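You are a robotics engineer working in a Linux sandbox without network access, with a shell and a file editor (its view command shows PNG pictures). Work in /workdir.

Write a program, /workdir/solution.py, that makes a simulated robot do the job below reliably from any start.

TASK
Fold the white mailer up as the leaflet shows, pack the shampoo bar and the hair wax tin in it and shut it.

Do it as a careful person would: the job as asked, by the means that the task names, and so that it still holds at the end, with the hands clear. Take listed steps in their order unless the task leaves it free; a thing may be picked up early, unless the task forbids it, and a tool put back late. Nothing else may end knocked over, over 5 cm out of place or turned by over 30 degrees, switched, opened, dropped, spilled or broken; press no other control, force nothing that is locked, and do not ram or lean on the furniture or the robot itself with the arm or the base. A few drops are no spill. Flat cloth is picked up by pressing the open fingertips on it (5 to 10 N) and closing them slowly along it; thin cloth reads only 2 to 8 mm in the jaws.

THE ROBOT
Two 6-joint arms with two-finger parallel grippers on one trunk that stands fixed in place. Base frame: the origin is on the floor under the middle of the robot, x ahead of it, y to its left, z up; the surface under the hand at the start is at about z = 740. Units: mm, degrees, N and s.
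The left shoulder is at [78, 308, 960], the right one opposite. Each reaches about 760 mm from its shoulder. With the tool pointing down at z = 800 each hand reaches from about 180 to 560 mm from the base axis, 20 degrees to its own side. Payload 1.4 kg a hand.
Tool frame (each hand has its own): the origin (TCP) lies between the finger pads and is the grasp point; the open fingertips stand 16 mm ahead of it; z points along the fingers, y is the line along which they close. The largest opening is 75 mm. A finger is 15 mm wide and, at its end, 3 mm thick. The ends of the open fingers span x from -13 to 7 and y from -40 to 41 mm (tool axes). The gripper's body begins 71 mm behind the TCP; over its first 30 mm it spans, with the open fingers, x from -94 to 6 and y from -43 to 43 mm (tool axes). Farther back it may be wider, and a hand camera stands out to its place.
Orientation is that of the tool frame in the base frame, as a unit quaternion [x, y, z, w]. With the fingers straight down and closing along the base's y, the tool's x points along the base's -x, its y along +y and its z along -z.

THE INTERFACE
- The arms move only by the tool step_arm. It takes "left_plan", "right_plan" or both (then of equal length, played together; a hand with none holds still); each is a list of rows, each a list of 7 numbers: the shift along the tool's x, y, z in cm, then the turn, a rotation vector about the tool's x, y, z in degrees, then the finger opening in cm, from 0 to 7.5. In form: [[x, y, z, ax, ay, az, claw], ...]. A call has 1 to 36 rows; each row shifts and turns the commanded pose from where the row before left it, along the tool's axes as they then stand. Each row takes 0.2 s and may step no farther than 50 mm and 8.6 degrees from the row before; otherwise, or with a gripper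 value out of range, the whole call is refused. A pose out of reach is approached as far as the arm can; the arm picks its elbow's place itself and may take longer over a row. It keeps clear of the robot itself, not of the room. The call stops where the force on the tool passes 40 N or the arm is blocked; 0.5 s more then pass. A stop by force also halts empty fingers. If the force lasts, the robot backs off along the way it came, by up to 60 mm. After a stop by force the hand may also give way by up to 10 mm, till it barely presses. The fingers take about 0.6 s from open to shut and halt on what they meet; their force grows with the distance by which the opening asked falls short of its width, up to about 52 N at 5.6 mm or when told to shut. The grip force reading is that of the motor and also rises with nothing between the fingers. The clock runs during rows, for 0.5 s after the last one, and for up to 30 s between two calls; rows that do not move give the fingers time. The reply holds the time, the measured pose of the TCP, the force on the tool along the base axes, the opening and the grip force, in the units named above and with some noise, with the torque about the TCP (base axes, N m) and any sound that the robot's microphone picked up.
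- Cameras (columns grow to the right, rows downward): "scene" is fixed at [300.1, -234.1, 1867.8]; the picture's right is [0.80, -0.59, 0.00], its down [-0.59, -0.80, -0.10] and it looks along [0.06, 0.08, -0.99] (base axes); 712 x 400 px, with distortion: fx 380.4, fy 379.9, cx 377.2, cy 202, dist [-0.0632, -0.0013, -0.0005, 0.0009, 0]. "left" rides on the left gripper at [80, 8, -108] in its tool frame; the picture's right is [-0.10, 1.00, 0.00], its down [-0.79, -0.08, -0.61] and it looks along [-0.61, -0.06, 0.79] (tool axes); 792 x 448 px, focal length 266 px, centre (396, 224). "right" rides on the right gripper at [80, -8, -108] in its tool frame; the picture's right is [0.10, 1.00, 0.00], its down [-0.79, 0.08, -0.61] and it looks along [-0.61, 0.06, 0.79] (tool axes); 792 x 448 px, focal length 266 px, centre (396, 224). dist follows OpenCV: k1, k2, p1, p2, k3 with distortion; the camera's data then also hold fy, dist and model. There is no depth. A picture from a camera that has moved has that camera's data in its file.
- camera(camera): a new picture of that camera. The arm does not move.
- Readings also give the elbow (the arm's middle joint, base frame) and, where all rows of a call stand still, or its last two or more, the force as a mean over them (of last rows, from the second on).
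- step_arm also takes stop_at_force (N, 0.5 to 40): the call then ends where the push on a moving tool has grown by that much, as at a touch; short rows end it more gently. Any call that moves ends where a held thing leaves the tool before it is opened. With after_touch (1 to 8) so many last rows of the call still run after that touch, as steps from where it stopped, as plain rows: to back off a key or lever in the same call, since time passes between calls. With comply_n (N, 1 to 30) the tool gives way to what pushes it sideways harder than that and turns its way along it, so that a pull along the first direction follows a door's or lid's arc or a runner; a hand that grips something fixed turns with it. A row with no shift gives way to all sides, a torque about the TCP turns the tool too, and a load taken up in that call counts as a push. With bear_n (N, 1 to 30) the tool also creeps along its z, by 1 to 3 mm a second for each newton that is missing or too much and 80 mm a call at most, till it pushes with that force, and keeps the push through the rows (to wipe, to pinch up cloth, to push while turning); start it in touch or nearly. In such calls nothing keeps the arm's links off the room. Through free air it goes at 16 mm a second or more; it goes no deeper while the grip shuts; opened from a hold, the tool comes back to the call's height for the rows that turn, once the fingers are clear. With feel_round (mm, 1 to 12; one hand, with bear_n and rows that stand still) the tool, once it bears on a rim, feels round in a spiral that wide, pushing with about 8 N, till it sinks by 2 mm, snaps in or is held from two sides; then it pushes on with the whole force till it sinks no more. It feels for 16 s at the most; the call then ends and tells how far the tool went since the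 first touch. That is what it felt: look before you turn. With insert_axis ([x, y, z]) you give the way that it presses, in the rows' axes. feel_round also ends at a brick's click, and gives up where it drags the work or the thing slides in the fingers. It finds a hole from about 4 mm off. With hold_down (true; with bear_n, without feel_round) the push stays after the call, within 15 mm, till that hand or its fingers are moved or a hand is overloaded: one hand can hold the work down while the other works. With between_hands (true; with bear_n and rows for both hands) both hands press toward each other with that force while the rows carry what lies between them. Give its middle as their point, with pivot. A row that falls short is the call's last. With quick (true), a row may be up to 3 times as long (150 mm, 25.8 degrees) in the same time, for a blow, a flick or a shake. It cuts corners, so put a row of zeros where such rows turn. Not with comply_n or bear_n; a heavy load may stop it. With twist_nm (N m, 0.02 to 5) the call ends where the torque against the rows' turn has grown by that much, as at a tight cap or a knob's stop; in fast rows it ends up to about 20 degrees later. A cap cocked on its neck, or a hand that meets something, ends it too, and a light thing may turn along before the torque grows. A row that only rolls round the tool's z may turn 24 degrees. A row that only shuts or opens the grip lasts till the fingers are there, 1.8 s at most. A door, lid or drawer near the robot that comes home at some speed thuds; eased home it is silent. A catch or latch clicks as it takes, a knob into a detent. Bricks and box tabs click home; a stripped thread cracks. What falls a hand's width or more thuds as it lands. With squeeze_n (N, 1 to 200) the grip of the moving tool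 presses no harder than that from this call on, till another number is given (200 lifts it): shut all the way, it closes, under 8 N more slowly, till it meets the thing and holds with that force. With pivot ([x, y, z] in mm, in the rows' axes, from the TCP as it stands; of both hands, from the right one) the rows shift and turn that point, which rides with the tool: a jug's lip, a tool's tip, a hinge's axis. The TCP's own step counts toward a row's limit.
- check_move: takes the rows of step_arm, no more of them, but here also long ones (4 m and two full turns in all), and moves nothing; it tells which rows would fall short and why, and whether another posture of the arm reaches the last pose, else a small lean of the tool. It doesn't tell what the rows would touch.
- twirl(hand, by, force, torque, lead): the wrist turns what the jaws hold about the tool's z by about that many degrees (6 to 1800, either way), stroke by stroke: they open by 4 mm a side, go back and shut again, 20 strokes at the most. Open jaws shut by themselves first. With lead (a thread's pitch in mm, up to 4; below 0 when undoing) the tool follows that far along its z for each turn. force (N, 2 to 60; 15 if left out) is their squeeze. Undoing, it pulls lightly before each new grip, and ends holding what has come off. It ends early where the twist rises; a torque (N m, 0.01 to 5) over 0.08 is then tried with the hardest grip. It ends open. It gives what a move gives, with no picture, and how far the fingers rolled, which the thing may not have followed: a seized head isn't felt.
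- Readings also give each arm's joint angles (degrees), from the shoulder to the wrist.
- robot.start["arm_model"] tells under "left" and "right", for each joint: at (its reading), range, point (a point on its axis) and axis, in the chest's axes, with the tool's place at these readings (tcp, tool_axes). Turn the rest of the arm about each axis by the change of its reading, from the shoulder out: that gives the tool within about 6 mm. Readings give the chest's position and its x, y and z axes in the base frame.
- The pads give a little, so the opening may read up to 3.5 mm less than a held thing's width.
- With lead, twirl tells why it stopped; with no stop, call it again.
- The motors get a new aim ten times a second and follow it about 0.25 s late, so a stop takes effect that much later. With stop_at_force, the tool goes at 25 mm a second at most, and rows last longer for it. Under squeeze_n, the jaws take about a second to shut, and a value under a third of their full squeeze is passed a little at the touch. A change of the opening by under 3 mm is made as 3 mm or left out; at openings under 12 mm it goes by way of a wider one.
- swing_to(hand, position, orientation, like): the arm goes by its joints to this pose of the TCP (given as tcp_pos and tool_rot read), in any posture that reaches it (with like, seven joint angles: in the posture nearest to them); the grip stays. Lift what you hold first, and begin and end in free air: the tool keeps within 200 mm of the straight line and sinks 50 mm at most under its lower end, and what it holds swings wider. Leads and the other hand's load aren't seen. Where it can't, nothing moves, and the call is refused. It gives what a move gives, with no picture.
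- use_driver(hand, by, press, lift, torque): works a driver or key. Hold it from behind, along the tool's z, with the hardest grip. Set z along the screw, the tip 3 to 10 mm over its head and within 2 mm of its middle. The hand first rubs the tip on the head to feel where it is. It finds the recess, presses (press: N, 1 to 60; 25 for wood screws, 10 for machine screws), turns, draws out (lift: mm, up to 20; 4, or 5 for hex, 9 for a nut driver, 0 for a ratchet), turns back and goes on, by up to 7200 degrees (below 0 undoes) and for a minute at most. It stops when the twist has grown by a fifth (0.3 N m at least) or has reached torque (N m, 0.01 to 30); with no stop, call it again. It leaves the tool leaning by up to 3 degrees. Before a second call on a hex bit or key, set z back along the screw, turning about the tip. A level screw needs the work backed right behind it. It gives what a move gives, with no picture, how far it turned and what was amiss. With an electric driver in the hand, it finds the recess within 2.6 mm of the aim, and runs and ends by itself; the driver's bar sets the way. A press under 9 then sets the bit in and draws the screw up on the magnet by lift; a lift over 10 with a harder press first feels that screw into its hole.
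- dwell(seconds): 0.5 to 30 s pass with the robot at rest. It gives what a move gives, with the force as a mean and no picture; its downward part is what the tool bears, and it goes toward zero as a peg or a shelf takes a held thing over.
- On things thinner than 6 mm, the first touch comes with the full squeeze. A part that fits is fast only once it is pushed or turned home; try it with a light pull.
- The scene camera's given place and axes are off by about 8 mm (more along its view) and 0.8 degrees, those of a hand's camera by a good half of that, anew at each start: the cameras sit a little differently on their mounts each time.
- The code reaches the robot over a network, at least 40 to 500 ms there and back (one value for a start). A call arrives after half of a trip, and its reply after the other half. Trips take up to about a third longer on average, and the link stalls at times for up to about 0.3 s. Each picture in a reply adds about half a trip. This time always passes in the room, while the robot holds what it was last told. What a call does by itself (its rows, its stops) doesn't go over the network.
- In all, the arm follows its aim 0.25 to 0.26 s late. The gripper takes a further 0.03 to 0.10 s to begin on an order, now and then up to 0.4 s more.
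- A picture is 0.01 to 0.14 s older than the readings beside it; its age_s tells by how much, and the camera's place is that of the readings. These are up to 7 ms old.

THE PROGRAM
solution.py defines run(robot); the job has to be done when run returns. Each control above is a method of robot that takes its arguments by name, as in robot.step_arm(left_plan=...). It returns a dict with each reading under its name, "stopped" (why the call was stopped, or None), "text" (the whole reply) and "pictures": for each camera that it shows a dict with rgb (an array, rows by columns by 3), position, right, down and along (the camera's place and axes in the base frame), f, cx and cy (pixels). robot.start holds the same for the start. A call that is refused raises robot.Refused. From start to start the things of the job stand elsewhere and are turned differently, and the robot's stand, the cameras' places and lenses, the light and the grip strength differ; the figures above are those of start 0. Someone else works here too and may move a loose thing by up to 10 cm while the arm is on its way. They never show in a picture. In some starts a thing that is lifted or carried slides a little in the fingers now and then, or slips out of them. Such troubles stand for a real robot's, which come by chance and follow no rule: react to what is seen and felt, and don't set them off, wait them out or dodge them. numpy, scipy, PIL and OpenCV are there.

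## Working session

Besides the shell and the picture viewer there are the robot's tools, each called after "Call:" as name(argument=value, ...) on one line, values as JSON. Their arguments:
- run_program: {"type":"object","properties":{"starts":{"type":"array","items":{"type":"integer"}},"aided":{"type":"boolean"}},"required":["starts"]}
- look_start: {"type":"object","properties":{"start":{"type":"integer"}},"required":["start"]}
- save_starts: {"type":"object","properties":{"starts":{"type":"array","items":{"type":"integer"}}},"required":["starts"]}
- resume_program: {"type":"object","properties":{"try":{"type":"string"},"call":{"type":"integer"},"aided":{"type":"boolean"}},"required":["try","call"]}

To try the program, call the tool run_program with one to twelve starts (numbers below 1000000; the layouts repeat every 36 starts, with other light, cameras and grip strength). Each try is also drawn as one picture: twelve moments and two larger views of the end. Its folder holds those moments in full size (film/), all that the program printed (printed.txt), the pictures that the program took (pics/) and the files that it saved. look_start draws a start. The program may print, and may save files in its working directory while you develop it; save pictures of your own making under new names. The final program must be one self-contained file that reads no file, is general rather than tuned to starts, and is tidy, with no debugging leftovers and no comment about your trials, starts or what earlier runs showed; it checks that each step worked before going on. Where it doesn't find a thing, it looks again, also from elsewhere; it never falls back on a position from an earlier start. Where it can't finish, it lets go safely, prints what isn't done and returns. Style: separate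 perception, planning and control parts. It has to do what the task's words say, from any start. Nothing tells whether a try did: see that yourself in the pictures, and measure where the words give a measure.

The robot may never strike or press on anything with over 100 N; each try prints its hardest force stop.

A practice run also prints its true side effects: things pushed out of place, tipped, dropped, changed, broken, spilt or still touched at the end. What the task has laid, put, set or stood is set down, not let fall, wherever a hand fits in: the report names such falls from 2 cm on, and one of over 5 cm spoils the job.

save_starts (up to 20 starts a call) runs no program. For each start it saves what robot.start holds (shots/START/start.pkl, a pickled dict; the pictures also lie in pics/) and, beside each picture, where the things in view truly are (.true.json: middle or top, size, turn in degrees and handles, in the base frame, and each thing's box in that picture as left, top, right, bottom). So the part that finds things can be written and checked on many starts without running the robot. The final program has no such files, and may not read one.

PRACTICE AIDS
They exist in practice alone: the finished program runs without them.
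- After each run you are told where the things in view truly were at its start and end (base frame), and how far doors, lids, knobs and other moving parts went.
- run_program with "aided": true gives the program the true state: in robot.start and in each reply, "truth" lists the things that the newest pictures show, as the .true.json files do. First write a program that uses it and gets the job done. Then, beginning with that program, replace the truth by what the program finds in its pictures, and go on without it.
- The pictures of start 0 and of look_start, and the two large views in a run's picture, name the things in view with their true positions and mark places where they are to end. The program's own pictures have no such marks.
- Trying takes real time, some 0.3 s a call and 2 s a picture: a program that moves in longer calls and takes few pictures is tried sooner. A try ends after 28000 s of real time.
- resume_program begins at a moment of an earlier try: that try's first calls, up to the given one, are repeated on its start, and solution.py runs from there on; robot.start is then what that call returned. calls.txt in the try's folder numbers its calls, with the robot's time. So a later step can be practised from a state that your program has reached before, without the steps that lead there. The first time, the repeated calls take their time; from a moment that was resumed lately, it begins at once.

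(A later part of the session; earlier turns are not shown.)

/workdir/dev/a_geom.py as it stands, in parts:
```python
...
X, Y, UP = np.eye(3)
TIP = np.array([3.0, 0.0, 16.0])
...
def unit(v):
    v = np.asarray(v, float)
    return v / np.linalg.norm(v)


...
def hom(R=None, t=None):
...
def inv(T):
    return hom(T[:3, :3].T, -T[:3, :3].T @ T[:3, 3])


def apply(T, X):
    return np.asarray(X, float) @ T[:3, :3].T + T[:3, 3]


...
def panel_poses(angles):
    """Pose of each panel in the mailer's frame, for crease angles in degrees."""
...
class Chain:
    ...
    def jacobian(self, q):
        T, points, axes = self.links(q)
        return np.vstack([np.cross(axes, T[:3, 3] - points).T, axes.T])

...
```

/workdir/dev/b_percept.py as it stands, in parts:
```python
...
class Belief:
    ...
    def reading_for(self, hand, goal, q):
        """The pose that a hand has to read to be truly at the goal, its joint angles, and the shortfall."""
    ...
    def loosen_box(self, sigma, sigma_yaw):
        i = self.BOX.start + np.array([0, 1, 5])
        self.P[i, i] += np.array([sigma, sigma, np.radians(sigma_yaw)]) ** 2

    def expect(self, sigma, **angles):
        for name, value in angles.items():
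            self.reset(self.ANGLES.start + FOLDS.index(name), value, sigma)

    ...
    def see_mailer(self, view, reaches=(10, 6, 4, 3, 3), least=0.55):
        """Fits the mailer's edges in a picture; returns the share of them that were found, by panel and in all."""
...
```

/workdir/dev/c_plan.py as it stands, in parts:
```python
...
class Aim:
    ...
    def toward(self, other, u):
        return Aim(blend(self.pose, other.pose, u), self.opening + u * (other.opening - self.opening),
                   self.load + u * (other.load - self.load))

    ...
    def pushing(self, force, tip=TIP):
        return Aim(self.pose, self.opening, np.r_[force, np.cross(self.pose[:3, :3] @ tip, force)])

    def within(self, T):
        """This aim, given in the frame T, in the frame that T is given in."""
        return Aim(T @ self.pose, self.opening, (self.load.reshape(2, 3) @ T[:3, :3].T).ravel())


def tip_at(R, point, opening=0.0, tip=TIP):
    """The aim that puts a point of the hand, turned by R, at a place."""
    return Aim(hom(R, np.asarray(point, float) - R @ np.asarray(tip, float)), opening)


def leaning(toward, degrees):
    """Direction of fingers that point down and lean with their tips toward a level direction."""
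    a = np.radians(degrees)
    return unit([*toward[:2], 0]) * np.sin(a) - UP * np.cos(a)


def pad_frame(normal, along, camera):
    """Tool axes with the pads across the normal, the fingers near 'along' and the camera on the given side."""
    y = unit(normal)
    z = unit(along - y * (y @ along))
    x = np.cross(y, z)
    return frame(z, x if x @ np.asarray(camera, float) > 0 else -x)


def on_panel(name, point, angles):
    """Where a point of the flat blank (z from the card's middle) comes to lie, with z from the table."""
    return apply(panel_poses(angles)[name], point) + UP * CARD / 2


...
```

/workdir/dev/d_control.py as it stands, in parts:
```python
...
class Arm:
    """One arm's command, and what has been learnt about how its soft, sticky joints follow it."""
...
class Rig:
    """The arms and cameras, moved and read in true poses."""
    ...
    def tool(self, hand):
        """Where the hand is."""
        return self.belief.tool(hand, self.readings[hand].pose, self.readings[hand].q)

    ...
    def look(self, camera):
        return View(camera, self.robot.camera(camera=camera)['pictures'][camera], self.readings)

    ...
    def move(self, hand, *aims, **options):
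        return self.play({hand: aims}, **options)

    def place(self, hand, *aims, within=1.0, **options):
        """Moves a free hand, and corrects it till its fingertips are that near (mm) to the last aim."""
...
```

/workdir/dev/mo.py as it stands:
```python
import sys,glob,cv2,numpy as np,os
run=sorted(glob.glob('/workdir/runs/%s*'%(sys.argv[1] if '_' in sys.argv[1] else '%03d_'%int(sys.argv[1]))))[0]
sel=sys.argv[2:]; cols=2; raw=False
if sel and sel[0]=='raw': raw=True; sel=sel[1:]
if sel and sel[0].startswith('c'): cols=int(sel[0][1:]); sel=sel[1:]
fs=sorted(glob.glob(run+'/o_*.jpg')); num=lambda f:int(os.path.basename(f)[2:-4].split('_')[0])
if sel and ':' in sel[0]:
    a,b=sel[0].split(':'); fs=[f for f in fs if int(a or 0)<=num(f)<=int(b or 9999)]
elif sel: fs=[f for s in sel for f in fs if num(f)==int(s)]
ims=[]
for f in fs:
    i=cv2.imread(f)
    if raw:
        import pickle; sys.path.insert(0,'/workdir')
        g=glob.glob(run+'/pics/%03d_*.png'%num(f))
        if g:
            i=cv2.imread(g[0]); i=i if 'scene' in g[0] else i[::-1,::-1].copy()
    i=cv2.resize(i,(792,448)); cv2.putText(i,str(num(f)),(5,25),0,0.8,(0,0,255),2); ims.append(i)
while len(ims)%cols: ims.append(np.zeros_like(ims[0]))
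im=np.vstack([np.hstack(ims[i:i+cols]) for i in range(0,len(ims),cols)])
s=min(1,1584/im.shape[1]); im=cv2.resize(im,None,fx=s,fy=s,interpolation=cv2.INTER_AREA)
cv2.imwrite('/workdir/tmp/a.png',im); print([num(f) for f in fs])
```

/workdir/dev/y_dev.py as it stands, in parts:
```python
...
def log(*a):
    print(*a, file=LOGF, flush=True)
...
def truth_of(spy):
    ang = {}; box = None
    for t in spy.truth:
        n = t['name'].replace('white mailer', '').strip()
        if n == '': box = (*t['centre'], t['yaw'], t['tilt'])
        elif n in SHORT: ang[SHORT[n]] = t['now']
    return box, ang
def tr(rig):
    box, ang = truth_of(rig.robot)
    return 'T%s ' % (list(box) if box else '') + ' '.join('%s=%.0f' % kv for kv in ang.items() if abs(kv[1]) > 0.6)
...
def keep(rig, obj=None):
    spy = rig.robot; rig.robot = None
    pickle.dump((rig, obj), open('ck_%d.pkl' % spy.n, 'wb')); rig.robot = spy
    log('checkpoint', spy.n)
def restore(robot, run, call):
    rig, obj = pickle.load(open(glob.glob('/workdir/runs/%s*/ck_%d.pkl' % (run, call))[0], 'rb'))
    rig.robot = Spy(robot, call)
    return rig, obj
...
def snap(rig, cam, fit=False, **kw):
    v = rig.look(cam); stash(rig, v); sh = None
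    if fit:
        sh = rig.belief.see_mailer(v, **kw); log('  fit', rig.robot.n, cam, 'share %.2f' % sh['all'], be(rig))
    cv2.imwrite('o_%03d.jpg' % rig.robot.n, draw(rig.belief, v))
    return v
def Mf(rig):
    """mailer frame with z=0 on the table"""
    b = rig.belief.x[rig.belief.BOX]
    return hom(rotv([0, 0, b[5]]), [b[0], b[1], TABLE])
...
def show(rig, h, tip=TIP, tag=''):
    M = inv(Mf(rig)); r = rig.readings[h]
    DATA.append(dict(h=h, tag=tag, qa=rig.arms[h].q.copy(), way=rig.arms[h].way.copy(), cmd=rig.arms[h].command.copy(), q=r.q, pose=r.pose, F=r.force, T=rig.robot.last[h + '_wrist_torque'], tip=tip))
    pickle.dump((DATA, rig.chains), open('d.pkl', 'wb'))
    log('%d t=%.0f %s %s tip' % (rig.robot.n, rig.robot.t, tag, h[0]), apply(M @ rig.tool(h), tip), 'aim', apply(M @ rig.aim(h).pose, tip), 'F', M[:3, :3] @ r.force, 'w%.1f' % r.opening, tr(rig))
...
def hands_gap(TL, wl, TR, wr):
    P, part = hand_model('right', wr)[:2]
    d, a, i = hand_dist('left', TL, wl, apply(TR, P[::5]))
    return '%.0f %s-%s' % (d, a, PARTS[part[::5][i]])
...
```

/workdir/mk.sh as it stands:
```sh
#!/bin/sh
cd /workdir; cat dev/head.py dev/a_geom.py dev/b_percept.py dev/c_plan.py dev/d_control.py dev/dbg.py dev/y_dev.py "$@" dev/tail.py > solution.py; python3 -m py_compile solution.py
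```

```bash
cd /workdir; cat runs/024*/log.txt | cut -c1-170 | sed 's/ F \[.*\] w/ w/'
```

```text
  fit 28 right share 0.92 B[342.8 -44.7 741.5 yaw -167.3 tilt 0.1] 
29 t=46 hold r tip [26.2  2.  -1.5] aim [22.  0.  3.] w0.0 T[343.0, -45.0, 741.0, -167.0, 0] 
--- 4.5 3 0 28 f4-body
34 t=56 push l tip [  21.5 -109.2    1.4] aim [  22. -112.   -0.] w74.9 T[343.0, -45.0, 741.0, -168.0, 0] 
36 t=58 lift 2.5 l tip [  21.5 -109.3    2.8] aim [  22.  -112.     2.6] w74.9 T[343.0, -45.0, 741.0, -168.0, 0] front=1
37 t=59 lift 5.0 l tip [  21.6 -109.3    5.1] aim [  22.  -111.9    5.3] w74.9 T[343.0, -45.0, 741.0, -168.0, 0] front=4
39 t=60 lift 7.5 l tip [  21.  -107.4    8. ] aim [  22.  -111.7    7.9] w74.9 T[343.0, -45.0, 741.0, -168.0, 0] front=1
40 t=62 off l tip [  21.8 -124.5   25.6] aim [  22. -125.   25.] w74.9 T[343.0, -45.0, 741.0, -168.0, 0] front=1
--- 4.5 6 0 28 f4-body
45 t=69 push l tip [  21.7 -108.7    1.1] aim [  22. -112.   -0.] w74.9 T[343.0, -45.0, 741.0, -168.0, 0] front=1
47 t=70 lift 2.5 l tip [  21.6 -108.2    2.8] aim [  22.  -112.     2.6] w74.9 T[343.0, -45.0, 741.0, -168.0, 0] front=2
48 t=72 lift 5.0 l tip [  21.5 -108.2    5.2] aim [  22.  -111.9    5.3] w74.9 T[343.0, -45.0, 741.0, -168.0, 0] front=4
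50 t=73 lift 7.5 l tip [  21.5 -108.2    7.2] aim [  22.  -111.7    7.9] w74.9 T[343.0, -45.0, 741.0, -168.0, 0] front=6
51 t=74 lift 10.0 l tip [  21.5 -107.9    9.4] aim [  22.  -111.3   10.5] w74.9 T[343.0, -45.0, 741.0, -168.0, 0] front=8
52 t=75 lift 12.5 l tip [  21.3 -107.8   11.3] aim [  22.  -110.9   13.1] w74.9 T[343.0, -45.0, 741.0, -168.0, 0] front=10
53 t=76 lift 15.0 l tip [  21.3 -107.4   13. ] aim [  22.  -110.3   15.7] w74.9 T[343.0, -45.0, 741.0, -168.0, 0] front=12
54 t=77 lift 17.5 l tip [  21.4 -106.9   14.8] aim [  22.  -109.7   18.3] w74.9 T[343.0, -45.0, 741.0, -168.0, 0] front=13
55 t=80 off l tip [  20.  -123.2   25.5] aim [  22. -125.   25.] w74.9 T[343.0, -45.0, 741.0, -168.0, 0] 
--- 8 3 0 32 f3-body
61 t=87 push l tip [  20.5 -110.1    0.8] aim [  22. -112.    0.] w74.9 T[343.0, -46.0, 741.0, -168.0, 0] 
63 t=88 lift 2.5 l tip [  20.3 -109.8    2.1] aim [  22.  -112.     2.6] w74.9 T[343.0, -46.0, 741.0, -168.0, 0] front=1
64 t=90 lift 5.0 l tip [  20.5 -109.9    3.8] aim [  22.  -111.9    5.3] w74.9 T[343.0, -46.0, 741.0, -168.0, 0] front=2
66 t=91 lift 7.5 l tip [  20.3 -109.3    7.6] aim [  22.  -111.7    7.9] w74.9 T[343.0, -46.0, 741.0, -168.0, 0] front=5
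67 t=92 lift 10.0 l tip [  19.2 -103.    10.2] aim [  22.  -111.3   10.5] w74.9 T[343.0, -46.0, 741.0, -168.0, 0] 
68 t=94 off l tip [  22.5 -125.    24.5] aim [  22. -125.   25.] w74.9 T[343.0, -46.0, 741.0, -168.0, 0] 
--- 8 6 0 32 f3-body
71 t=99 push l tip [  23.  -109.     1.3] aim [  22. -112.    0.] w74.9 T[343.0, -46.0, 741.0, -167.0, 0] 
73 t=100 lift 2.5 l tip [  22.7 -108.5    2.5] aim [  22.  -112.     2.6] w74.9 T[343.0, -46.0, 741.0, -167.0, 0] front=1
74 t=101 lift 5.0 l tip [  22.6 -108.7    4.6] aim [  22.  -111.9    5.3] w74.9 T[343.0, -46.0, 741.0, -167.0, 0] front=4
76 t=103 lift 7.5 l tip [  22.6 -108.2    6.9] aim [  22.  -111.7    7.9] w74.9 T[343.0, -46.0, 741.0, -167.0, 0] front=6
77 t=104 lift 10.0 l tip [  22.8 -108.1    9.1] aim [  22.  -111.3   10.5] w74.9 T[343.0, -46.0, 741.0, -167.0, 0] front=8
78 t=105 lift 12.5 l tip [  22.6 -108.1   11.6] aim [  22.  -110.9   13.1] w74.9 T[343.0, -46.0, 741.0, -167.0, 0] front=10
79 t=106 lift 15.0 l tip [  22.6 -107.6   13. ] aim [  22.  -110.3   15.7] w74.9 T[343.0, -46.0, 741.0, -167.0, 0] front=11
80 t=107 lift 17.5 l tip [  22.7 -107.2   14.6] aim [  22.  -109.7   18.3] w74.9 T[343.0, -46.0, 741.0, -167.0, 0] front=12
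81 t=109 off l tip [  22.4 -125.3   25. ] aim [  22. -125.   25.] w74.9 T[343.0, -46.0, 741.0, -167.0, 0] 
--- 13 3 0 38 f3-body
85 t=115 push l tip [  20.4 -109.9    1.5] aim [  22. -112.   -0.] w74.9 T[343.0, -46.0, 741.0, -167.0, 0] 
87 t=116 lift 2.5 l tip [  20.5 -109.6    2.5] aim [  22.  -112.     2.6] w74.9 T[343.0, -46.0, 741.0, -167.0, 0] 
88 t=117 lift 5.0 l tip [  20.3 -109.3    5.6] aim [  22.  -111.9    5.3] w74.9 T[343.0, -46.0, 741.0, -167.0, 0] front=4
90 t=119 lift 7.5 l tip [  19.1 -103.6    9.7] aim [  22.  -111.7    7.9] w74.9 T[343.0, -46.0, 741.0, -167.0, 0] 
91 t=120 off l tip [  21.3 -123.9   26.8] aim [  22. -125.   25.] w74.9 T[343.0, -46.0, 741.0, -167.0, 0] 
--- 13 6 0 38 f3-body
94 t=125 push l tip [  21.3 -108.9    1.6] aim [  22. -112.   -0.] w74.9 T[343.0, -47.0, 741.0, -167.0, 0] 
96 t=127 lift 2.5 l tip [  21.  -108.5    2.4] aim [  22.  -112.     2.6] w74.9 T[343.0, -47.0, 741.0, -167.0, 0] 
97 t=128 lift 5.0 l tip [  21.1 -108.5    5.6] aim [  22.  -111.9    5.3] w74.9 T[343.0, -47.0, 741.0, -167.0, 0] front=3
99 t=129 lift 7.5 l tip [  21.  -108.4    7.5] aim [  22.  -111.7    7.9] w74.9 T[343.0, -47.0, 741.0, -167.0, 0] front=5
100 t=130 lift 10.0 l tip [  20.8 -108.3    9.7] aim [  22.  -111.3   10.5] w74.9 T[343.0, -47.0, 741.0, -167.0, 0] front=7
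101 t=131 lift 12.5 l tip [  20.7 -107.8   12.2] aim [  22.  -110.9   13.1] w74.9 T[343.0, -47.0, 741.0, -167.0, 0] front=9
102 t=132 lift 15.0 l tip [  20.9 -107.6   13.5] aim [  22.  -110.3   15.7] w74.9 T[343.0, -47.0, 741.0, -167.0, 0] front=11
103 t=133 lift 17.5 l tip [  7.6 -71.2  31.3] aim [  22.  -109.7   18.3] w74.9 T[343.0, -47.0, 741.0, -167.0, 0] 
104 t=136 off l tip [  21.9 -124.6   25.9] aim [  22. -125.   25.] w74.9 T[343.0, -47.0, 741.0, -167.0, 0] 
--- 6 4 20 29 f3-body
110 t=144 push l tip [  23.4 -109.5    1.3] aim [  22. -112.   -0.] w74.9 T[343.0, -47.0, 741.0, -167.0, 0] 
112 t=146 lift 2.5 l tip [  23.1 -109.3    2.5] aim [  22.  -112.     2.6] w74.9 T[343.0, -47.0, 741.0, -167.0, 0] front=1
113 t=147 lift 5.0 l tip [  23.  -109.     5.4] aim [  22.  -111.9    5.3] w74.9 T[343.0, -47.0, 741.0, -167.0, 0] front=4
115 t=148 lift 7.5 l tip [  23.2 -109.     7.2] aim [  22.  -111.7    7.9] w74.9 T[343.0, -47.0, 741.0, -167.0, 0] front=6
116 t=149 lift 10.0 l tip [  23.2 -108.8    9.3] aim [  22.  -111.3   10.5] w74.9 T[343.0, -47.0, 741.0, -167.0, 0] front=7
117 t=150 lift 12.5 l tip [  23.2 -108.5   11.3] aim [  22.  -110.9   13.1] w74.9 T[343.0, -47.0, 741.0, -167.0, 0] front=9
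118 t=152 lift 15.0 l tip [ 12.  -78.1  26.6] aim [  22.  -110.3   15.7] w74.9 T[343.0, -47.0, 741.0, -167.0, 0] 
119 t=154 off l tip [  22.  -123.8   25.5] aim [  22. -125.   25.] w74.9 T[343.0, -47.0, 741.0, -167.0, 0] 
--- 6 4 -15 29 f4-body
124 t=161 push l tip [  19.7 -109.3    2.9] aim [  22. -112.   -0.] w74.9 T[343.0, -47.0, 741.0, -167.0, 0] 
126 t=163 lift 2.5 l tip [  19.7 -109.5    3. ] aim [  22.  -112.     2.6] w74.9 T[343.0, -47.0, 741.0, -167.0, 0] 
127 t=164 lift 5.0 l tip [  19.5 -109.2    4.7] aim [  22.  -111.9    5.3] w74.9 T[343.0, -47.0, 741.0, -167.0, 0] front=2
129 t=165 lift 7.5 l tip [  19.7 -109.2    7. ] aim [  22.  -111.7    7.9] w74.9 T[343.0, -47.0, 741.0, -167.0, 0] front=4
130 t=166 lift 10.0 l tip [  19.9 -109.     8.3] aim [  22.  -111.3   10.5] w74.9 T[343.0, -47.0, 741.0, -167.0, 0] front=5
131 t=167 lift 12.5 l tip [  19.7 -108.7   10.6] aim [  22.  -110.9   13.1] w74.9 T[343.0, -47.0, 741.0, -167.0, 0] front=7
132 t=168 lift 15.0 l tip [  19.6 -108.6   12.3] aim [  22.  -110.3   15.7] w74.9 T[343.0, -47.0, 741.0, -167.0, 0] front=9
133 t=170 lift 17.5 l tip [ 16.3 -86.3  23.8] aim [  22.  -109.7   18.3] w74.9 T[343.0, -47.0, 741.0, -167.0, 0] 
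134 t=171 off l tip [  22.5 -123.9   25.7] aim [  22. -125.   25.] w74.9 T[343.0, -47.0, 741.0, -167.0, 0] 
--- 6 9 0 28 f4-body
139 t=179 push l tip [  22.3 -107.4    1.4] aim [  22. -112.   -0.] w74.9 T[343.0, -47.0, 741.0, -167.0, 0] 
141 t=181 lift 2.5 l tip [  22.  -107.3    1.8] aim [  22.  -112.     2.6] w74.9 T[343.0, -47.0, 741.0, -167.0, 0] 
142 t=182 lift 5.0 l tip [  22.1 -107.4    4. ] aim [  22.  -111.9    5.3] w74.9 T[343.0, -47.0, 741.0, -167.0, 0] front=2
144 t=183 lift 7.5 l tip [  22.2 -107.4    7. ] aim [  22.  -111.7    7.9] w74.9 T[343.0, -47.0, 741.0, -167.0, 0] front=5
145 t=184 lift 10.0 l tip [  22.1 -107.2    8.2] aim [  22.  -111.3   10.5] w74.9 T[343.0, -47.0, 741.0, -167.0, 0] front=6
146 t=185 lift 12.5 l tip [  22.1 -107.     9.4] aim [  22.  -110.9   13.1] w74.9 T[343.0, -48.0, 741.0, -167.0, 0] front=7
147 t=186 lift 15.0 l tip [  22.  -106.8   11.3] aim [  22.  -110.3   15.7] w74.9 T[343.0, -48.0, 741.0, -167.0, 0] front=9
148 t=188 lift 17.5 l tip [  22.2 -106.3   13.3] aim [  22.  -109.7   18.3] w74.9 T[343.0, -48.0, 741.0, -167.0, 0] front=11
149 t=190 off l tip [  20.7 -123.7   24.1] aim [  22. -125.   25.] w74.9 T[343.0, -48.0, 741.0, -167.0, 0] 
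checkpoint 149
```

```bash
cd /workdir; cat > dev/e5.py <<'E'
def run(robot):
    rig, _ = restore(robot, '022', 24)
    M = Mf(rig); cam = M[:3, :3].T @ [-1, 0, 0]
    H = lambda y, z, f=0, a=0.7: tip_at(pad_frame(Y * np.cos(a) - UP * np.sin(a), -UP, cam), [22, y, z], 0).pushing(np.array([0, 0, -f])).within(M)
    rig.place('right', H(63, 60), H(63, 20)); snap(rig, 'right', True)
    rig.move('right', H(63, 6), H(63, 3), H(63, 3, 20), step=4); show(rig, 'right', TIP, 'hold')
    h = 'left'; lead, push, w = 6, 5.5, 70
    a = np.radians(lead)
    R = pad_frame(Y * np.cos(a) + UP * np.sin(a), -UP, cam); tp = (3, -w / 2 * np.sign(R[1, 1]), 16)
    A = lambda p, f=(0, 0, 0), R=R: tip_at(R, p, w, tp).pushing(np.array(f, float), tp).within(M)
    rig.place(h, A([22, -122, 30]), A([22, -119, 10]))
    rig.belief.loosen_box(1, 1); v = rig.look(h); rig.belief.see_mailer(v); M = Mf(rig)
    rig.move(h, A([22, -118, 1]), A([22, -118, 0], (0, 0, -3)), A([22, -112, 0], (0, 2, -3)), A([22, -112, 0], (0, push, -2)), step=3); show(rig, h, tp, 'push')
    for th in np.arange(4, 33, 4):
        ang = {'back': th, 'front': min(th, 20) * 0.4}; P = panel_poses(ang); T = hom(t=UP * 1.5) @ inv(P['back']) @ P['front']
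        p = apply(T, [22, -112, -1.5]); out = unit(p - [22, 51.5, 0]); n = np.cross(out, X)
        aim = A(p, -out * push + n * min(th, 20) * 0.12, T[:3, :3] @ R)
        rig.move(h, aim, step=4); show(rig, h, tp, 'lift %.1f' % th)
        log('     gap', hands_gap(aim.pose, w, rig.tool('right'), 0))
    snap(rig, h); snap(rig, 'scene')
    Rl = T[:3, :3] @ R
    rig.move(h, A(p, R=Rl), A(p + out * 10, R=Rl), A(p + [0, -40, 0]), step=6); show(rig, h, tp, 'off')
    rig.robot.dwell(seconds=3); log(tr(rig))
    rig.robot.dwell(seconds=10); log(tr(rig))
    snap(rig, h)
    keep(rig)
E
./mk.sh dev/e5.py
```

```text
(no output)
```

Call:
resume_program(try="022_start26", call=24, aided=true)

```text
start 26: the program ran to its end; ended at 83 s after 25 calls; force stops 0; side effects: order box front is still touched; order box back is still touched; picture: runs/025_start26/film.png
truly, at the start (base frame, mm): white mailer middle [343.0, -45.0, 741.0], turned -167.0 degrees; shampoo bar middle [443.0, 338.0, 750.0], turned 104.0 degrees; white mailer inside top [344.0, -49.0, 743.0], turned -167.0 degrees; hair wax tin middle [366.0, -389.0, 749.0], turned 51.0 degrees; white mailer front wall middle [325.0, 35.0, 741.0], turned to 0.0 degrees (shut 90.0, open 0.0); white mailer left front ear middle [425.0, 56.0, 741.0], turned to -0.0 degrees (shut 90.0, open 0.0); white mailer right front ear middle [225.0, 12.0, 741.0], turned to -0.0 degrees (shut 90.0, open 0.0); white mailer lid middle [378.0, -203.0, 741.0], turned to -0.0 degrees (shut 90.0, open 0.0); white mailer right lid wing middle [286.0, -224.0, 741.0], turned to 0.0 degrees (shut 90.0, open 0.0); white mailer tuck flap middle [395.0, -278.0, 741.0], turned to -0.0 degrees (shut 90.0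, open 0.0); white mailer back wall middle [361.0, -125.0, 741.0], turned to -0.0 degrees (shut 90.0, open 0.0); white mailer right back ear middle [260.0, -146.0, 741.0], turned to 0.0 degrees (shut 90.0, open 0.0); white mailer left outer wall middle [454.0, -20.0, 741.0], turned to -0.0 degrees (shut 90.0, open 0.0); white mailer right outer wall middle [232.0, -69.0, 741.0], turned to -0.0 degrees (shut 90.0, open 0.0); white mailer left lid wing middle [470.0, -183.0, 741.0], turned to 0.0 degrees (shut 90.0, open 0.0); white mailer left wall top middle [487.0, -13.0, 741.0], turned to -0.0 degrees (shut 90.0, open 0.0)
truly, at the end (base frame, mm): white mailer middle [344.0, -50.0, 763.0], turned -168.0 degrees; shampoo bar middle [443.0, 338.0, 750.0], turned 104.0 degrees; white mailer inside top [345.0, -54.0, 763.0], turned -168.0 degrees; hair wax tin middle [366.0, -389.0, 749.0], turned 51.0 degrees; white mailer back wall middle [361.0, -126.0, 742.0], turned to 25.0 degrees (shut 90.0, open 0.0); white mailer front wall middle [328.0, 20.0, 801.0], turned to 6.8 degrees (shut 90.0, open 0.0); white mailer right back ear middle [260.0, -146.0, 742.0], turned to 0.0 degrees (shut 90.0, open 0.0); white mailer right front ear middle [229.0, -3.0, 801.0], turned to -0.0 degrees (shut 90.0, open 0.0); white mailer lid middle [378.0, -204.0, 741.0], turned to 0.1 degrees (shut 90.0, open 0.0); white mailer right lid wing middle [286.0, -225.0, 742.0], turned to 0.0 degrees (shut 90.0, open 0.0); white mailer right outer wall middle [233.0, -76.0, 765.0], turned to 3.0 degrees (shut 90.0, open 0.0); white mailer left front ear middle [429.0, 42.0, 801.0], turned to -0.0 degrees (shut 90.0, open 0.0); white mailer left back ear middle [460.0, -102.0, 742.0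], turned to 0.0 degrees (shut 90.0, open 0.0); white mailer left lid wing middle [470.0, -184.0, 742.0], turned to 0.0 degrees (shut 90.0, open 0.0); white mailer right wall top middle [200.0, -84.0, 767.0], turned to -0.0 degrees (shut 90.0, open 0.0); white mailer left outer wall middle [455.0, -26.0, 765.0], turned to 2.9 degrees (shut 90.0, open 0.0)
truly, parts that move: white mailer front wall turns from 90 (shut) to 0 (open) degrees: 0 at the start, 0 to 6.8 on the way, 6.8 at the end; white mailer left front ear turns from 90 (shut) to 0 (open) degrees: -0 at the start, -0 to -0 on the way, -0 at the end; white mailer right front ear turns from 90 (shut) to 0 (open) degrees: -0 at the start, -0 to -0 on the way, -0 at the end; white mailer lid turns from 90 (shut) to 0 (open) degrees: -0 at the start, -0 to 0.1 on the way, 0.1 at the end; white mailer right lid wing turns from 90 (shut) to 0 (open) degrees: 0 at the start, 0 to 0 on the way, 0 at the end; white mailer tuck flap turns from 90 (shut) to 0 (open) degrees: -0 at the start, -0 to -0 on the way, -0 at the end; white mailer back wall turns from 90 (shut) to 0 (open) degrees: -0 at the start, -0 to 25 on the way, 25 at the end; white mailer right back ear turns from 90 (shut) to 0 (open) degrees: 0 at the start, 0 to 0 on the way, 0 at the end
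```

```bash
cd /workdir; cat runs/025*/log.txt | cut -c1-190
```

```text
  fit 29 right share 0.92 B[342.8 -44.7 741.5 yaw -167.4 tilt 0.0] 
30 t=46 hold r tip [24.1 65.6 -1.1] aim [22. 63.  3.] F [ 0.9 -0.5 18.6] w0.0 T[343.0, -45.0, 742.0, -167.0, 0] 
35 t=56 push l tip [  21.6 -109.8    0.6] aim [  22. -112.    0.] F [ 4.7 -8.8  3.6] w69.5 T[343.0, -45.0, 742.0, -167.0, 0] 
36 t=57 lift 4.0 l tip [  21.6 -109.1   13.2] aim [  22.  -111.6   13.1] F [-1.2 -4.4 -0.6] w69.5 T[343.0, -45.0, 745.0, -167.0, 4] front=1 back=4 outerR=1
     gap 101 f4-body
37 t=59 lift 8.0 l tip [  21.5 -108.1   27.2] aim [  22.  -110.1   26.1] F [  4.9 -12.1   0.9] w69.5 T[343.0, -45.0, 749.0, -167.0, 8] back=8 front=3 outerR=1 outerL=1
     gap 92 f4-body
38 t=60 lift 12.0 l tip [  21.2 -105.1   39.8] aim [  22.  -107.6   39. ] F [  3.1 -10.7   0.8] w69.5 T[343.0, -46.0, 752.0, -167.0, 12] back=12 front=5 outerR=2 outerL=2
     gap 84 f4-body
39 t=61 lift 16.0 l tip [  21.1 -101.3   52.2] aim [  22.  -104.    51.6] F [  2.4 -10.2   0.6] w69.5 T[343.0, -47.0, 755.0, -167.0, 16] back=16 front=7 outerR=2 outerL=2
     gap 75 f4-body
40 t=63 lift 20.0 l tip [ 21.1 -96.5  65.8] aim [ 22.  -99.4  63.8] F [ 2.2 -9.5  0.8] w69.5 T[344.0, -48.0, 760.0, -168.0, 21] back=21 front=7 outerR=3 outerL=3
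     gap 67 f4-body
41 t=64 lift 24.0 l tip [ 20.9 -91.4  75.4] aim [ 22.  -94.7  74.2] F [-4.6 -0.4  0.7] w69.5 T[344.0, -50.0, 763.0, -168.0, 25] back=24 front=7 outerR=3 outerL=3
     gap 60 f4-body
42 t=65 lift 28.0 l tip [ 20.8 -90.8  76.5] aim [ 20.8 -90.8  76.5] F [ 1.3 -8.4  0.4] w69.5 T[344.0, -50.0, 763.0, -168.0, 25] back=25 front=7 outerR=3 outerL=3
     gap 54 f4-body
43 t=66 lift 32.0 l tip [ 20.7 -90.7  76.5] aim [ 20.7 -90.7  76.5] F [  4.3 -14.9   1. ] w69.5 T[344.0, -50.0, 763.0, -168.0, 25] back=25 front=7 outerR=3 outerL=3
     gap 48 f4-body
46 t=68 off l tip [ 20.7 -90.5  76.6] aim [ 20.7 -90.5  76.6] F [ 2.2 -8.7  2.2] w69.5 T[344.0, -50.0, 763.0, -168.0, 25] back=25 front=7 outerR=3 outerL=3
T[344.0, -50.0, 763.0, -168.0, 25] back=25 front=7 outerR=3 outerL=3
T[344.0, -50.0, 763.0, -168.0, 25] back=25 front=7 outerR=3 outerL=3
checkpoint 49
```

```bash
cd /workdir; grep -n -A3 "^4[1236] " runs/025*/texts.txt | cut -c1-400; grep -n -i "short\|stop" runs/025*/texts.txt | cut -c1-400 | head; python3 dev/mo.py 25 44 45 49
```

```text
299:41 step_arm {'left_plan': 3} 
300- t: 64.1
301-left_tcp_pos: [313.5, 10.0, 821.5]
302-left_tool_rot: [-0.088, 0.97, 0.22, -0.06]
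--
320:42 step_arm {'left_plan': 3} 
321- t: 65.3
322-left_tcp_pos: [313.5, 9.4, 822.3]
323-left_tool_rot: [-0.084, 0.969, 0.226, -0.06]
--
342:43 step_arm {'left_plan': 4} 
343- t: 66.3
344-left_tcp_pos: [313.6, 9.3, 822.0]
345-left_tool_rot: [-0.084, 0.968, 0.23, -0.06]
--
368:46 step_arm {'left_plan': 12} 
369- t: 68.2
370-left_tcp_pos: [313.6, 9.2, 822.2]
371-left_tool_rot: [-0.084, 0.968, 0.229, -0.059]
330:left hand out of reach, approached as far as the arm can: row 2 (row 2: joint 4 at its end (1 is at the shoulder); short by 5.0 mm and 2.0 degrees)
352:left hand out of reach, approached as far as the arm can: row 1 (row 1: joint 4 at its end (1 is at the shoulder); short by 9.0 mm and 1.0 degrees)
378:left hand out of reach, approached as far as the arm can: row 1 (row 1: joint 4 at its end (1 is at the shoulder); short by 5.0 mm and 3.0 degrees)
[44, 45, 49]
```

View /workdir/tmp/a.png

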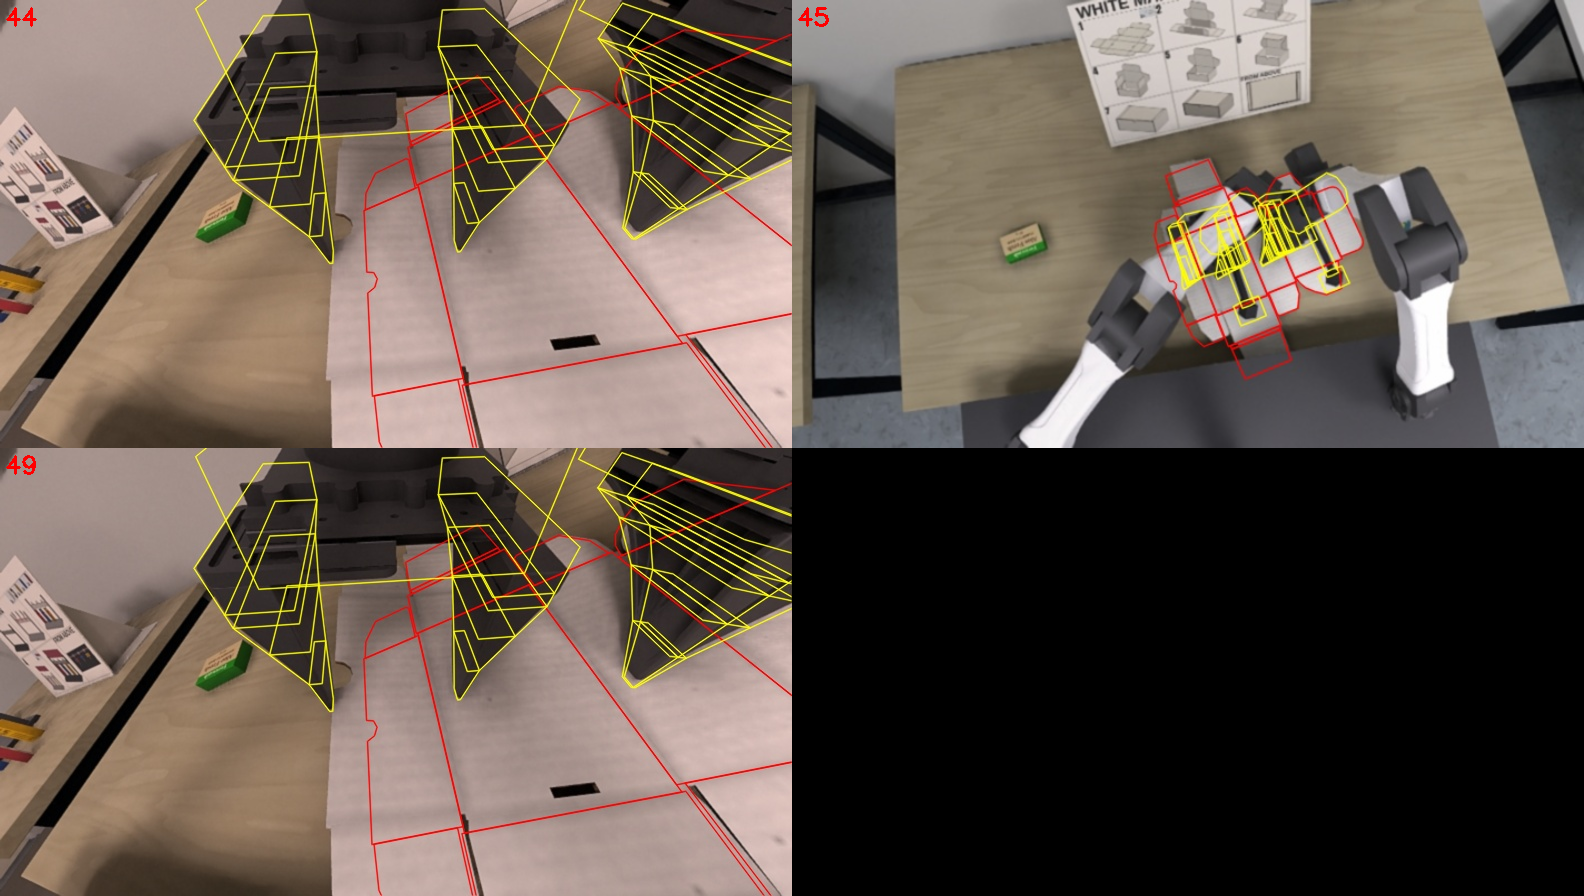

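```bash
cd /workdir; cat >> dev/y_dev.py <<'E'
def margins(rig, h, aims):
    q = rig.arms[h].q; last = rig.aim(h); worst = (999, 0, 0)
    for k, a in enumerate(aims):
        for u in (0.25, 0.5, 0.75, 1):
            b = last.toward(a, u)
            pose, q, short = rig.belief.reading_for(h, b.pose, q)
            c = rig.chains[h]; qc = q + c.jacobian(q).T @ b.load / Arm.STIFFNESS
            m = np.degrees(np.minimum(qc - c.limits[:, 0], c.limits[:, 1] - qc))
            worst = min(worst, (m.min() - short, int(m.argmin()) + 1, k))
        last = a
    return worst
_play = Rig.play
def checked_play(rig, paths, *a, **k):
    for h, aims in paths.items():
        w = margins(rig, h, aims)
        if w[0] < 5: log('  !! margin %s %.0f joint %d aim %d' % (h, *w))
    ok = _play(rig, paths, *a, **k)
    if not ok: log('  !! STOP', rig.robot.n, rig.robot.last['stopped'], [l for l in rig.robot.last['text'].split('\n') if 'short' in l])
    return ok
Rig.play = checked_play
E
python3 - <<'E'
s=open('/workdir/dev/e5.py').read()
s=s.replace("-UP, cam); tp = (3, -w","leaning(-cam, 30), cam); tp = (7, -w").replace("6, 5.5, 70","6, 4.5, 70")
s+='''
    R = pad_frame(Y + UP, leaning(-cam, 10), cam)
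    rig.place(h, tip_at(R, [22, -150, 50]).within(M), tip_at(R, [22, -135, 4]).within(M))
    rig.move(h, tip_at(R, [22, -106, 3]).within(M), step=5); show(rig, h, TIP, 'under')
    rig.move('right', H(63, 3), H(63, 30), H(30, 35), H(0, 35), step=8); show(rig, 'right', TIP, 'over')
    rig.move('right', H(-5, 3, 3), H(-5, 3, 20), step=4); show(rig, 'right', TIP, 'hold')
    keep(rig)
    rig.belief.expect(3, **truth_of(rig.robot)[1]); rig.belief.loosen_box(4, 2); snap(rig, h, True); snap(rig, 'right', True); M = Mf(rig)
    B = lambda th, r=52, gap=0: tip_at(R, on_panel('front', [22, -51.5 - r, -3 - gap], {'front': th}), 0).within(M)
    lo = 5
    for top in (30, 50, 70, 90, 110, 125, 140):
        rig.move(h, *[B(t) for t in np.arange(lo, top + 1, 5)], step=6); show(rig, h, TIP, 'push %d' % top)
        if top == 125: snap(rig, h); snap(rig, 'right')
        lo = max(5, top - 45)
        rig.move(h, *[B(t) for t in np.arange(top, lo - 1, -5)], step=6); show(rig, h, TIP, 'back')
        rig.robot.dwell(seconds=8); log('   ', tr(rig))
        if top == 110: keep(rig)
    rig.robot.dwell(seconds=30); log('   ', tr(rig))
    keep(rig)
'''
open('/workdir/dev/e5.py','w').write(s)
E
./mk.sh dev/e5.py
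```

```text
(no output)
```

Call:
resume_program(try="022_start26", call=24, aided=true)

```text
start 26: the program ran to its end; ended at 218 s after 53 calls; force stops 0; side effects: order box is still touched; picture: runs/026_start26/film.png
truly, at the start (base frame, mm): white mailer middle [343.0, -45.0, 741.0], turned -167.0 degrees; shampoo bar middle [443.0, 338.0, 750.0], turned 104.0 degrees; white mailer inside top [344.0, -49.0, 743.0], turned -167.0 degrees; hair wax tin middle [366.0, -389.0, 749.0], turned 51.0 degrees; white mailer front wall middle [325.0, 35.0, 741.0], turned to 0.0 degrees (shut 90.0, open 0.0); white mailer left front ear middle [425.0, 56.0, 741.0], turned to -0.0 degrees (shut 90.0, open 0.0); white mailer right front ear middle [225.0, 12.0, 741.0], turned to -0.0 degrees (shut 90.0, open 0.0); white mailer lid middle [378.0, -203.0, 741.0], turned to -0.0 degrees (shut 90.0, open 0.0); white mailer right lid wing middle [286.0, -224.0, 741.0], turned to 0.0 degrees (shut 90.0, open 0.0); white mailer tuck flap middle [395.0, -278.0, 741.0], turned to -0.0 degrees (shut 90.0, open 0.0); white mailer back wall middle [361.0, -125.0, 741.0], turned to -0.0 degrees (shut 90.0, open 0.0); white mailer right back ear middle [260.0, -146.0, 741.0], turned to 0.0 degrees (shut 90.0, open 0.0); white mailer left outer wall middle [454.0, -20.0, 741.0], turned to -0.0 degrees (shut 90.0, open 0.0); white mailer right outer wall middle [232.0, -69.0, 741.0], turned to -0.0 degrees (shut 90.0, open 0.0); white mailer left lid wing middle [470.0, -183.0, 741.0], turned to 0.0 degrees (shut 90.0, open 0.0); white mailer left wall top middle [487.0, -13.0, 741.0], turned to -0.0 degrees (shut 90.0, open 0.0)
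truly, at the end (base frame, mm): white mailer middle [343.0, -44.0, 741.0], turned -167.0 degrees; shampoo bar middle [443.0, 338.0, 750.0], turned 104.0 degrees; white mailer inside top [343.0, -47.0, 743.0], turned -167.0 degrees; hair wax tin middle [366.0, -389.0, 749.0], turned 51.0 degrees; white mailer front wall middle [325.0, 36.0, 742.0], turned to 0.0 degrees (shut 90.0, open 0.0); white mailer back wall middle [360.0, -124.0, 741.0], turned to 0.0 degrees (shut 90.0, open 0.0); white mailer right outer wall middle [231.0, -68.0, 741.0], turned to 0.0 degrees (shut 90.0, open 0.0); white mailer right front ear middle [225.0, 13.0, 742.0], turned to -0.0 degrees (shut 90.0, open 0.0); white mailer right back ear middle [260.0, -144.0, 742.0], turned to 0.0 degrees (shut 90.0, open 0.0); white mailer right wall top middle [198.0, -76.0, 741.0], turned to -0.0 degrees (shut 90.0, open 0.0); white mailer left outer wall middle [454.0, -19.0, 741.0], turned to 0.0 degrees (shut 90.0, open 0.0); white mailer left back ear middle [460.0, -100.0, 742.0], turned to 0.0 degrees (shut 90.0, open 0.0); white mailer left front ear middle [425.0, 57.0, 742.0], turned to -0.0 degrees (shut 90.0, open 0.0); white mailer lid middle [378.0, -202.0, 741.0], turned to -0.0 degrees (shut 90.0, open 0.0); white mailer right inner wall middle [166.0, -83.0, 741.0], turned to -0.0 degrees (shut 90.0, open 0.0); white mailer right lid wing middle [286.0, -223.0, 742.0], turned to 0.0 degrees (shut 90.0, open 0.0)
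truly, parts that move: white mailer front wall turns from 90 (shut) to 0 (open) degrees: 0 at the start, 0 to 0 on the way, 0 at the end; white mailer left front ear turns from 90 (shut) to 0 (open) degrees: -0 at the start, -0 to -0 on the way, -0 at the end; white mailer right front ear turns from 90 (shut) to 0 (open) degrees: -0 at the start, -0 to -0 on the way, -0 at the end; white mailer lid turns from 90 (shut) to 0 (open) degrees: -0 at the start, -0 to -0 on the way, -0 at the end; white mailer right lid wing turns from 90 (shut) to 0 (open) degrees: 0 at the start, 0 to 0 on the way, 0 at the end; white mailer tuck flap turns from 90 (shut) to 0 (open) degrees: -0 at the start, -0 to -0 on the way, -0 at the end; white mailer back wall turns from 90 (shut) to 0 (open) degrees: -0 at the start, -0 to -0 on the way, 0 at the end; white mailer right back ear turns from 90 (shut) to 0 (open) degrees: 0 at the start, 0 to 0 on the way, 0 at the end
```

```bash
cd /workdir; cat runs/026*/log.txt | cut -c1-190
```

```text
  fit 29 right share 0.93 B[342.8 -44.7 741.5 yaw -167.4 tilt 0.0] 
30 t=46 hold r tip [24.3 65.1 -1.1] aim [22. 63.  3.] F [-0.4 -0.5 17.6] w0.0 T[343.0, -45.0, 742.0, -167.0, 0] 
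  !! STOP 31 None ["left hand out of reach, approached as far as the arm can: row 16 (row 16: the arm would meet the robot's body; short by 13.0 mm and 1.0 degrees)"]
  !! STOP 33 None ["left hand out of reach, approached as far as the arm can: row 1 (row 1: the arm would meet the robot's body; short by 4.0 mm and 0.0 degrees)"]
33 t=52 push l tip [  17.2 -133.    36.6] aim [  17.2 -133.    36.6] F [ 1.1 -1.4  0.8] w69.2 T[343.0, -45.0, 742.0, -167.0, 0] 
  !! STOP 34 None ["left hand out of reach, approached as far as the arm can: row 1 (row 1: the arm would meet the robot's body; short by 7.0 mm and 0.0 degrees)"]
34 t=52 lift 4.0 l tip [  17.2 -133.    36.6] aim [  17.2 -133.    36.6] F [ 0.  -2.1  0.6] w69.2 T[343.0, -45.0, 742.0, -167.0, 0] 
     gap 101 f3-body
  !! STOP 35 None ["left hand out of reach, approached as far as the arm can: row 1 (row 1: the arm would meet the robot's body; short by 8.0 mm and 1.0 degrees)"]
35 t=54 lift 8.0 l tip [  17.2 -133.    36.6] aim [  17.2 -133.    36.6] F [ 1.  -1.6  0.6] w69.2 T[343.0, -45.0, 742.0, -167.0, 0] 
     gap 93 f3-body
  !! STOP 36 None ["left hand out of reach, approached as far as the arm can: row 1 (row 1: the arm would meet the robot's body; short by 4.0 mm and 1.0 degrees)"]
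36 t=54 lift 12.0 l tip [  16.9 -126.8   36.9] aim [  16.9 -126.8   36.9] F [ 1.3 -4.5 -0.9] w69.2 T[343.0, -45.0, 742.0, -167.0, 0] 
     gap 84 f3-body
37 t=57 lift 16.0 l tip [ 19.4 -68.9  47.8] aim [  22.  -104.    51.6] F [ 1.3 -7.7  0.4] w69.2 T[343.0, -45.0, 742.0, -167.0, 0] 
     gap 76 f3-body
38 t=58 lift 20.0 l tip [ 19.2 -66.4  57.9] aim [ 22.  -99.4  63.8] F [ 1.3 -6.1  0.9] w69.2 T[343.0, -45.0, 742.0, -167.0, 0] 
     gap 67 f4-body
39 t=60 lift 24.0 l tip [ 20.4 -62.8  65.8] aim [ 22.  -94.7  74.2] F [-1.   3.4 -0.2] w69.2 T[343.0, -45.0, 742.0, -167.0, 0] 
     gap 60 f4-body
40 t=61 lift 28.0 l tip [ 22.  -60.2  73. ] aim [ 22.  -89.3  84.2] F [  2.  -11.5   0.8] w69.2 T[343.0, -45.0, 742.0, -167.0, 0] 
     gap 54 f4-body
  !! margin left -10 joint 4 aim 0
41 t=62 lift 32.0 l tip [ 21.7 -59.2  73.4] aim [ 22.  -83.2  93.8] F [-0.6 -0.3  0.3] w69.2 T[343.0, -45.0, 742.0, -167.0, 0] 
     gap 48 f3-body
  !! margin left -16 joint 4 aim 0
44 t=67 off l tip [  23.  -127.3   80.3] aim [  22.  -123.2   93.8] F [-1.   6.9 -0.7] w69.2 T[343.0, -45.0, 742.0, -167.0, 0] 
T[343.0, -45.0, 742.0, -167.0, 0] 
T[343.0, -45.0, 742.0, -167.0, 0] 
checkpoint 47
  !! STOP 48 None ["left hand out of reach, approached as far as the arm can: row 5 (row 5: the arm would meet the robot's body; short by 7.0 mm and 3.0 degrees)"]
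  !! STOP 49 None ["left hand out of reach, approached as far as the arm can: row 1 (row 1: the arm would meet the robot's body; short by 7.0 mm and 1.0 degrees)"]
49 t=84 under l tip [  22.4 -126.9   56.6] aim [  22.4 -126.9   56.6] F [ 0.7 -0.4  1.3] w0.0 T[343.0, -45.0, 742.0, -167.0, 0] 
50 t=90 over r tip [20.4 -0.8 35.6] aim [22.  0. 35.] F [ 1.3  0.5 -0.8] w0.0 T[343.0, -45.0, 742.0, -167.0, 0] 
51 t=95 hold r tip [27.4  0.1 -0.2] aim [22. -5.  3.] F [-1.3  1.6 19.4] w0.0 T[343.0, -44.0, 741.0, -167.0, 0] 
checkpoint 51
  fit 52 left share 0.94 B[343.3 -43.9 741.5 yaw -166.7 tilt 0.1] 
  fit 53 right share 0.84 B[342.4 -43.2 741.5 yaw -166.8 tilt 0.1] front=-2 backearR=2 outerL=-1 backearL=-1 frontearL=-2
  !! STOP 54 None ["left hand out of reach, approached as far as the arm can: row 1 (row 1: the arm would meet the robot's body; short by 9.0 mm and 2.0 degrees)"]
54 t=97 push 30 l tip [  21.5 -126.8   56.6] aim [  21.5 -126.8   56.6] F [-0.1  0.1  0.8] w0.0 T[343.0, -44.0, 741.0, -167.0, 0] 
  !! STOP 55 None ["left hand out of reach, approached as far as the arm can: row 1 (row 1: the arm would meet the robot's body; short by 8.0 mm and 2.0 degrees)"]
55 t=98 back l tip [  21.5 -126.8   56.5] aim [  21.5 -126.8   56.5] F [ 0.6 -0.1  1.3] w0.0 T[343.0, -44.0, 741.0, -167.0, 0] 
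    T[343.0, -44.0, 741.0, -167.0, 0] 
  !! STOP 57 None ["left hand out of reach, approached as far as the arm can: row 1 (row 1: the arm would meet the robot's body; short by 9.0 mm and 2.0 degrees)"]
57 t=108 push 50 l tip [  21.7 -126.9   56.4] aim [  21.7 -126.9   56.4] F [1.2 0.3 1. ] w0.0 T[343.0, -44.0, 741.0, -167.0, 0] 
  !! STOP 58 None ["left hand out of reach, approached as far as the arm can: row 1 (row 1: the arm would meet the robot's body; short by 6.0 mm and 2.0 degrees)"]
58 t=109 back l tip [  21.  -126.2   56.2] aim [  21.  -126.2   56.2] F [-0.8  2.7 -0.5] w0.0 T[343.0, -44.0, 741.0, -167.0, 0] 
    T[343.0, -44.0, 741.0, -167.0, 0] 
  !! STOP 60 None ["left hand out of reach, approached as far as the arm can: row 1 (row 1: the arm would meet the robot's body; short by 8.0 mm and 2.0 degrees)"]
60 t=118 push 70 l tip [  20.9 -126.6   56. ] aim [  20.9 -126.6   56. ] F [0.2 0.9 1.3] w0.0 T[343.0, -44.0, 741.0, -167.0, 0] 
  !! STOP 61 None ["left hand out of reach, approached as far as the arm can: row 6 (row 6: the arm would meet the robot's body; short by 4.0 mm and 1.0 degrees)"]
61 t=120 back l tip [ 21.9 -92.9  50.6] aim [ 21.9 -92.9  50.6] F [ 1.  -1.4  1.8] w0.0 T[343.0, -44.0, 741.0, -167.0, 0] 
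    T[343.0, -44.0, 741.0, -167.0, 0] 
  !! STOP 63 None ["left hand out of reach, approached as far as the arm can: row 1 (row 1: the arm would meet the robot's body; short by 9.0 mm and 1.0 degrees)"]
63 t=130 push 90 l tip [ 21.1 -93.   50.9] aim [ 21.1 -93.   50.9] F [ 0.6 -0.8  0.8] w0.0 T[343.0, -44.0, 741.0, -167.0, 0] 
  !! STOP 64 None ["left hand out of reach, approached as far as the arm can: row 16 (row 16: the arm would meet the robot's body; short by 4.0 mm and 0.0 degrees)"]
64 t=134 back l tip [ 21.  -86.5  39.7] aim [ 21.  -86.5  39.7] F [-0.3  1.1  0.9] w0.0 T[343.0, -44.0, 741.0, -167.0, 0] 
    T[343.0, -44.0, 741.0, -167.0, 0] 
  !! STOP 66 None ["left hand out of reach, approached as far as the arm can: row 1 (row 1: the arm would meet the robot's body; short by 9.0 mm and 1.0 degrees)"]
66 t=144 push 110 l tip [ 21.  -86.7  39.5] aim [ 21.  -86.7  39.5] F [-0.1  1.   1.4] w0.0 T[343.0, -44.0, 741.0, -167.0, 0] 
67 t=148 back l tip [ 22.6 -75.9  46.6] aim [ 22.  -76.2  47.4] F [-0.3  2.1  2.3] w0.0 T[343.0, -44.0, 741.0, -167.0, 0] 
    T[343.0, -44.0, 741.0, -167.0, 0] 
checkpoint 68
69 t=160 push 125 l tip [ 23.1 -23.4  44.9] aim [ 22.  -24.1  45.8] F [ 1.4 -1.5  2.6] w0.0 T[343.0, -44.0, 741.0, -167.0, 0] 
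72 t=164 back l tip [ 23.7 -63.4  52.4] aim [ 22.  -63.5  52.2] F [0.4 0.7 0. ] w0.0 T[343.0, -44.0, 741.0, -167.0, 0] 
    T[343.0, -44.0, 741.0, -167.0, 0] 
74 t=176 push 140 l tip [ 22.7 -13.3  36.6] aim [ 22.  -13.6  37.2] F [ 1.5 -2.8 -0.7] w0.0 T[343.0, -44.0, 741.0, -167.0, 0] 
75 t=179 back l tip [ 24.4 -49.9  52.7] aim [ 22.  -50.   53.6] F [-0.4  2.4 -3.3] w0.0 T[343.0, -44.0, 741.0, -167.0, 0] 
    T[343.0, -44.0, 741.0, -167.0, 0] 
    T[343.0, -44.0, 741.0, -167.0, 0] 
checkpoint 77
```

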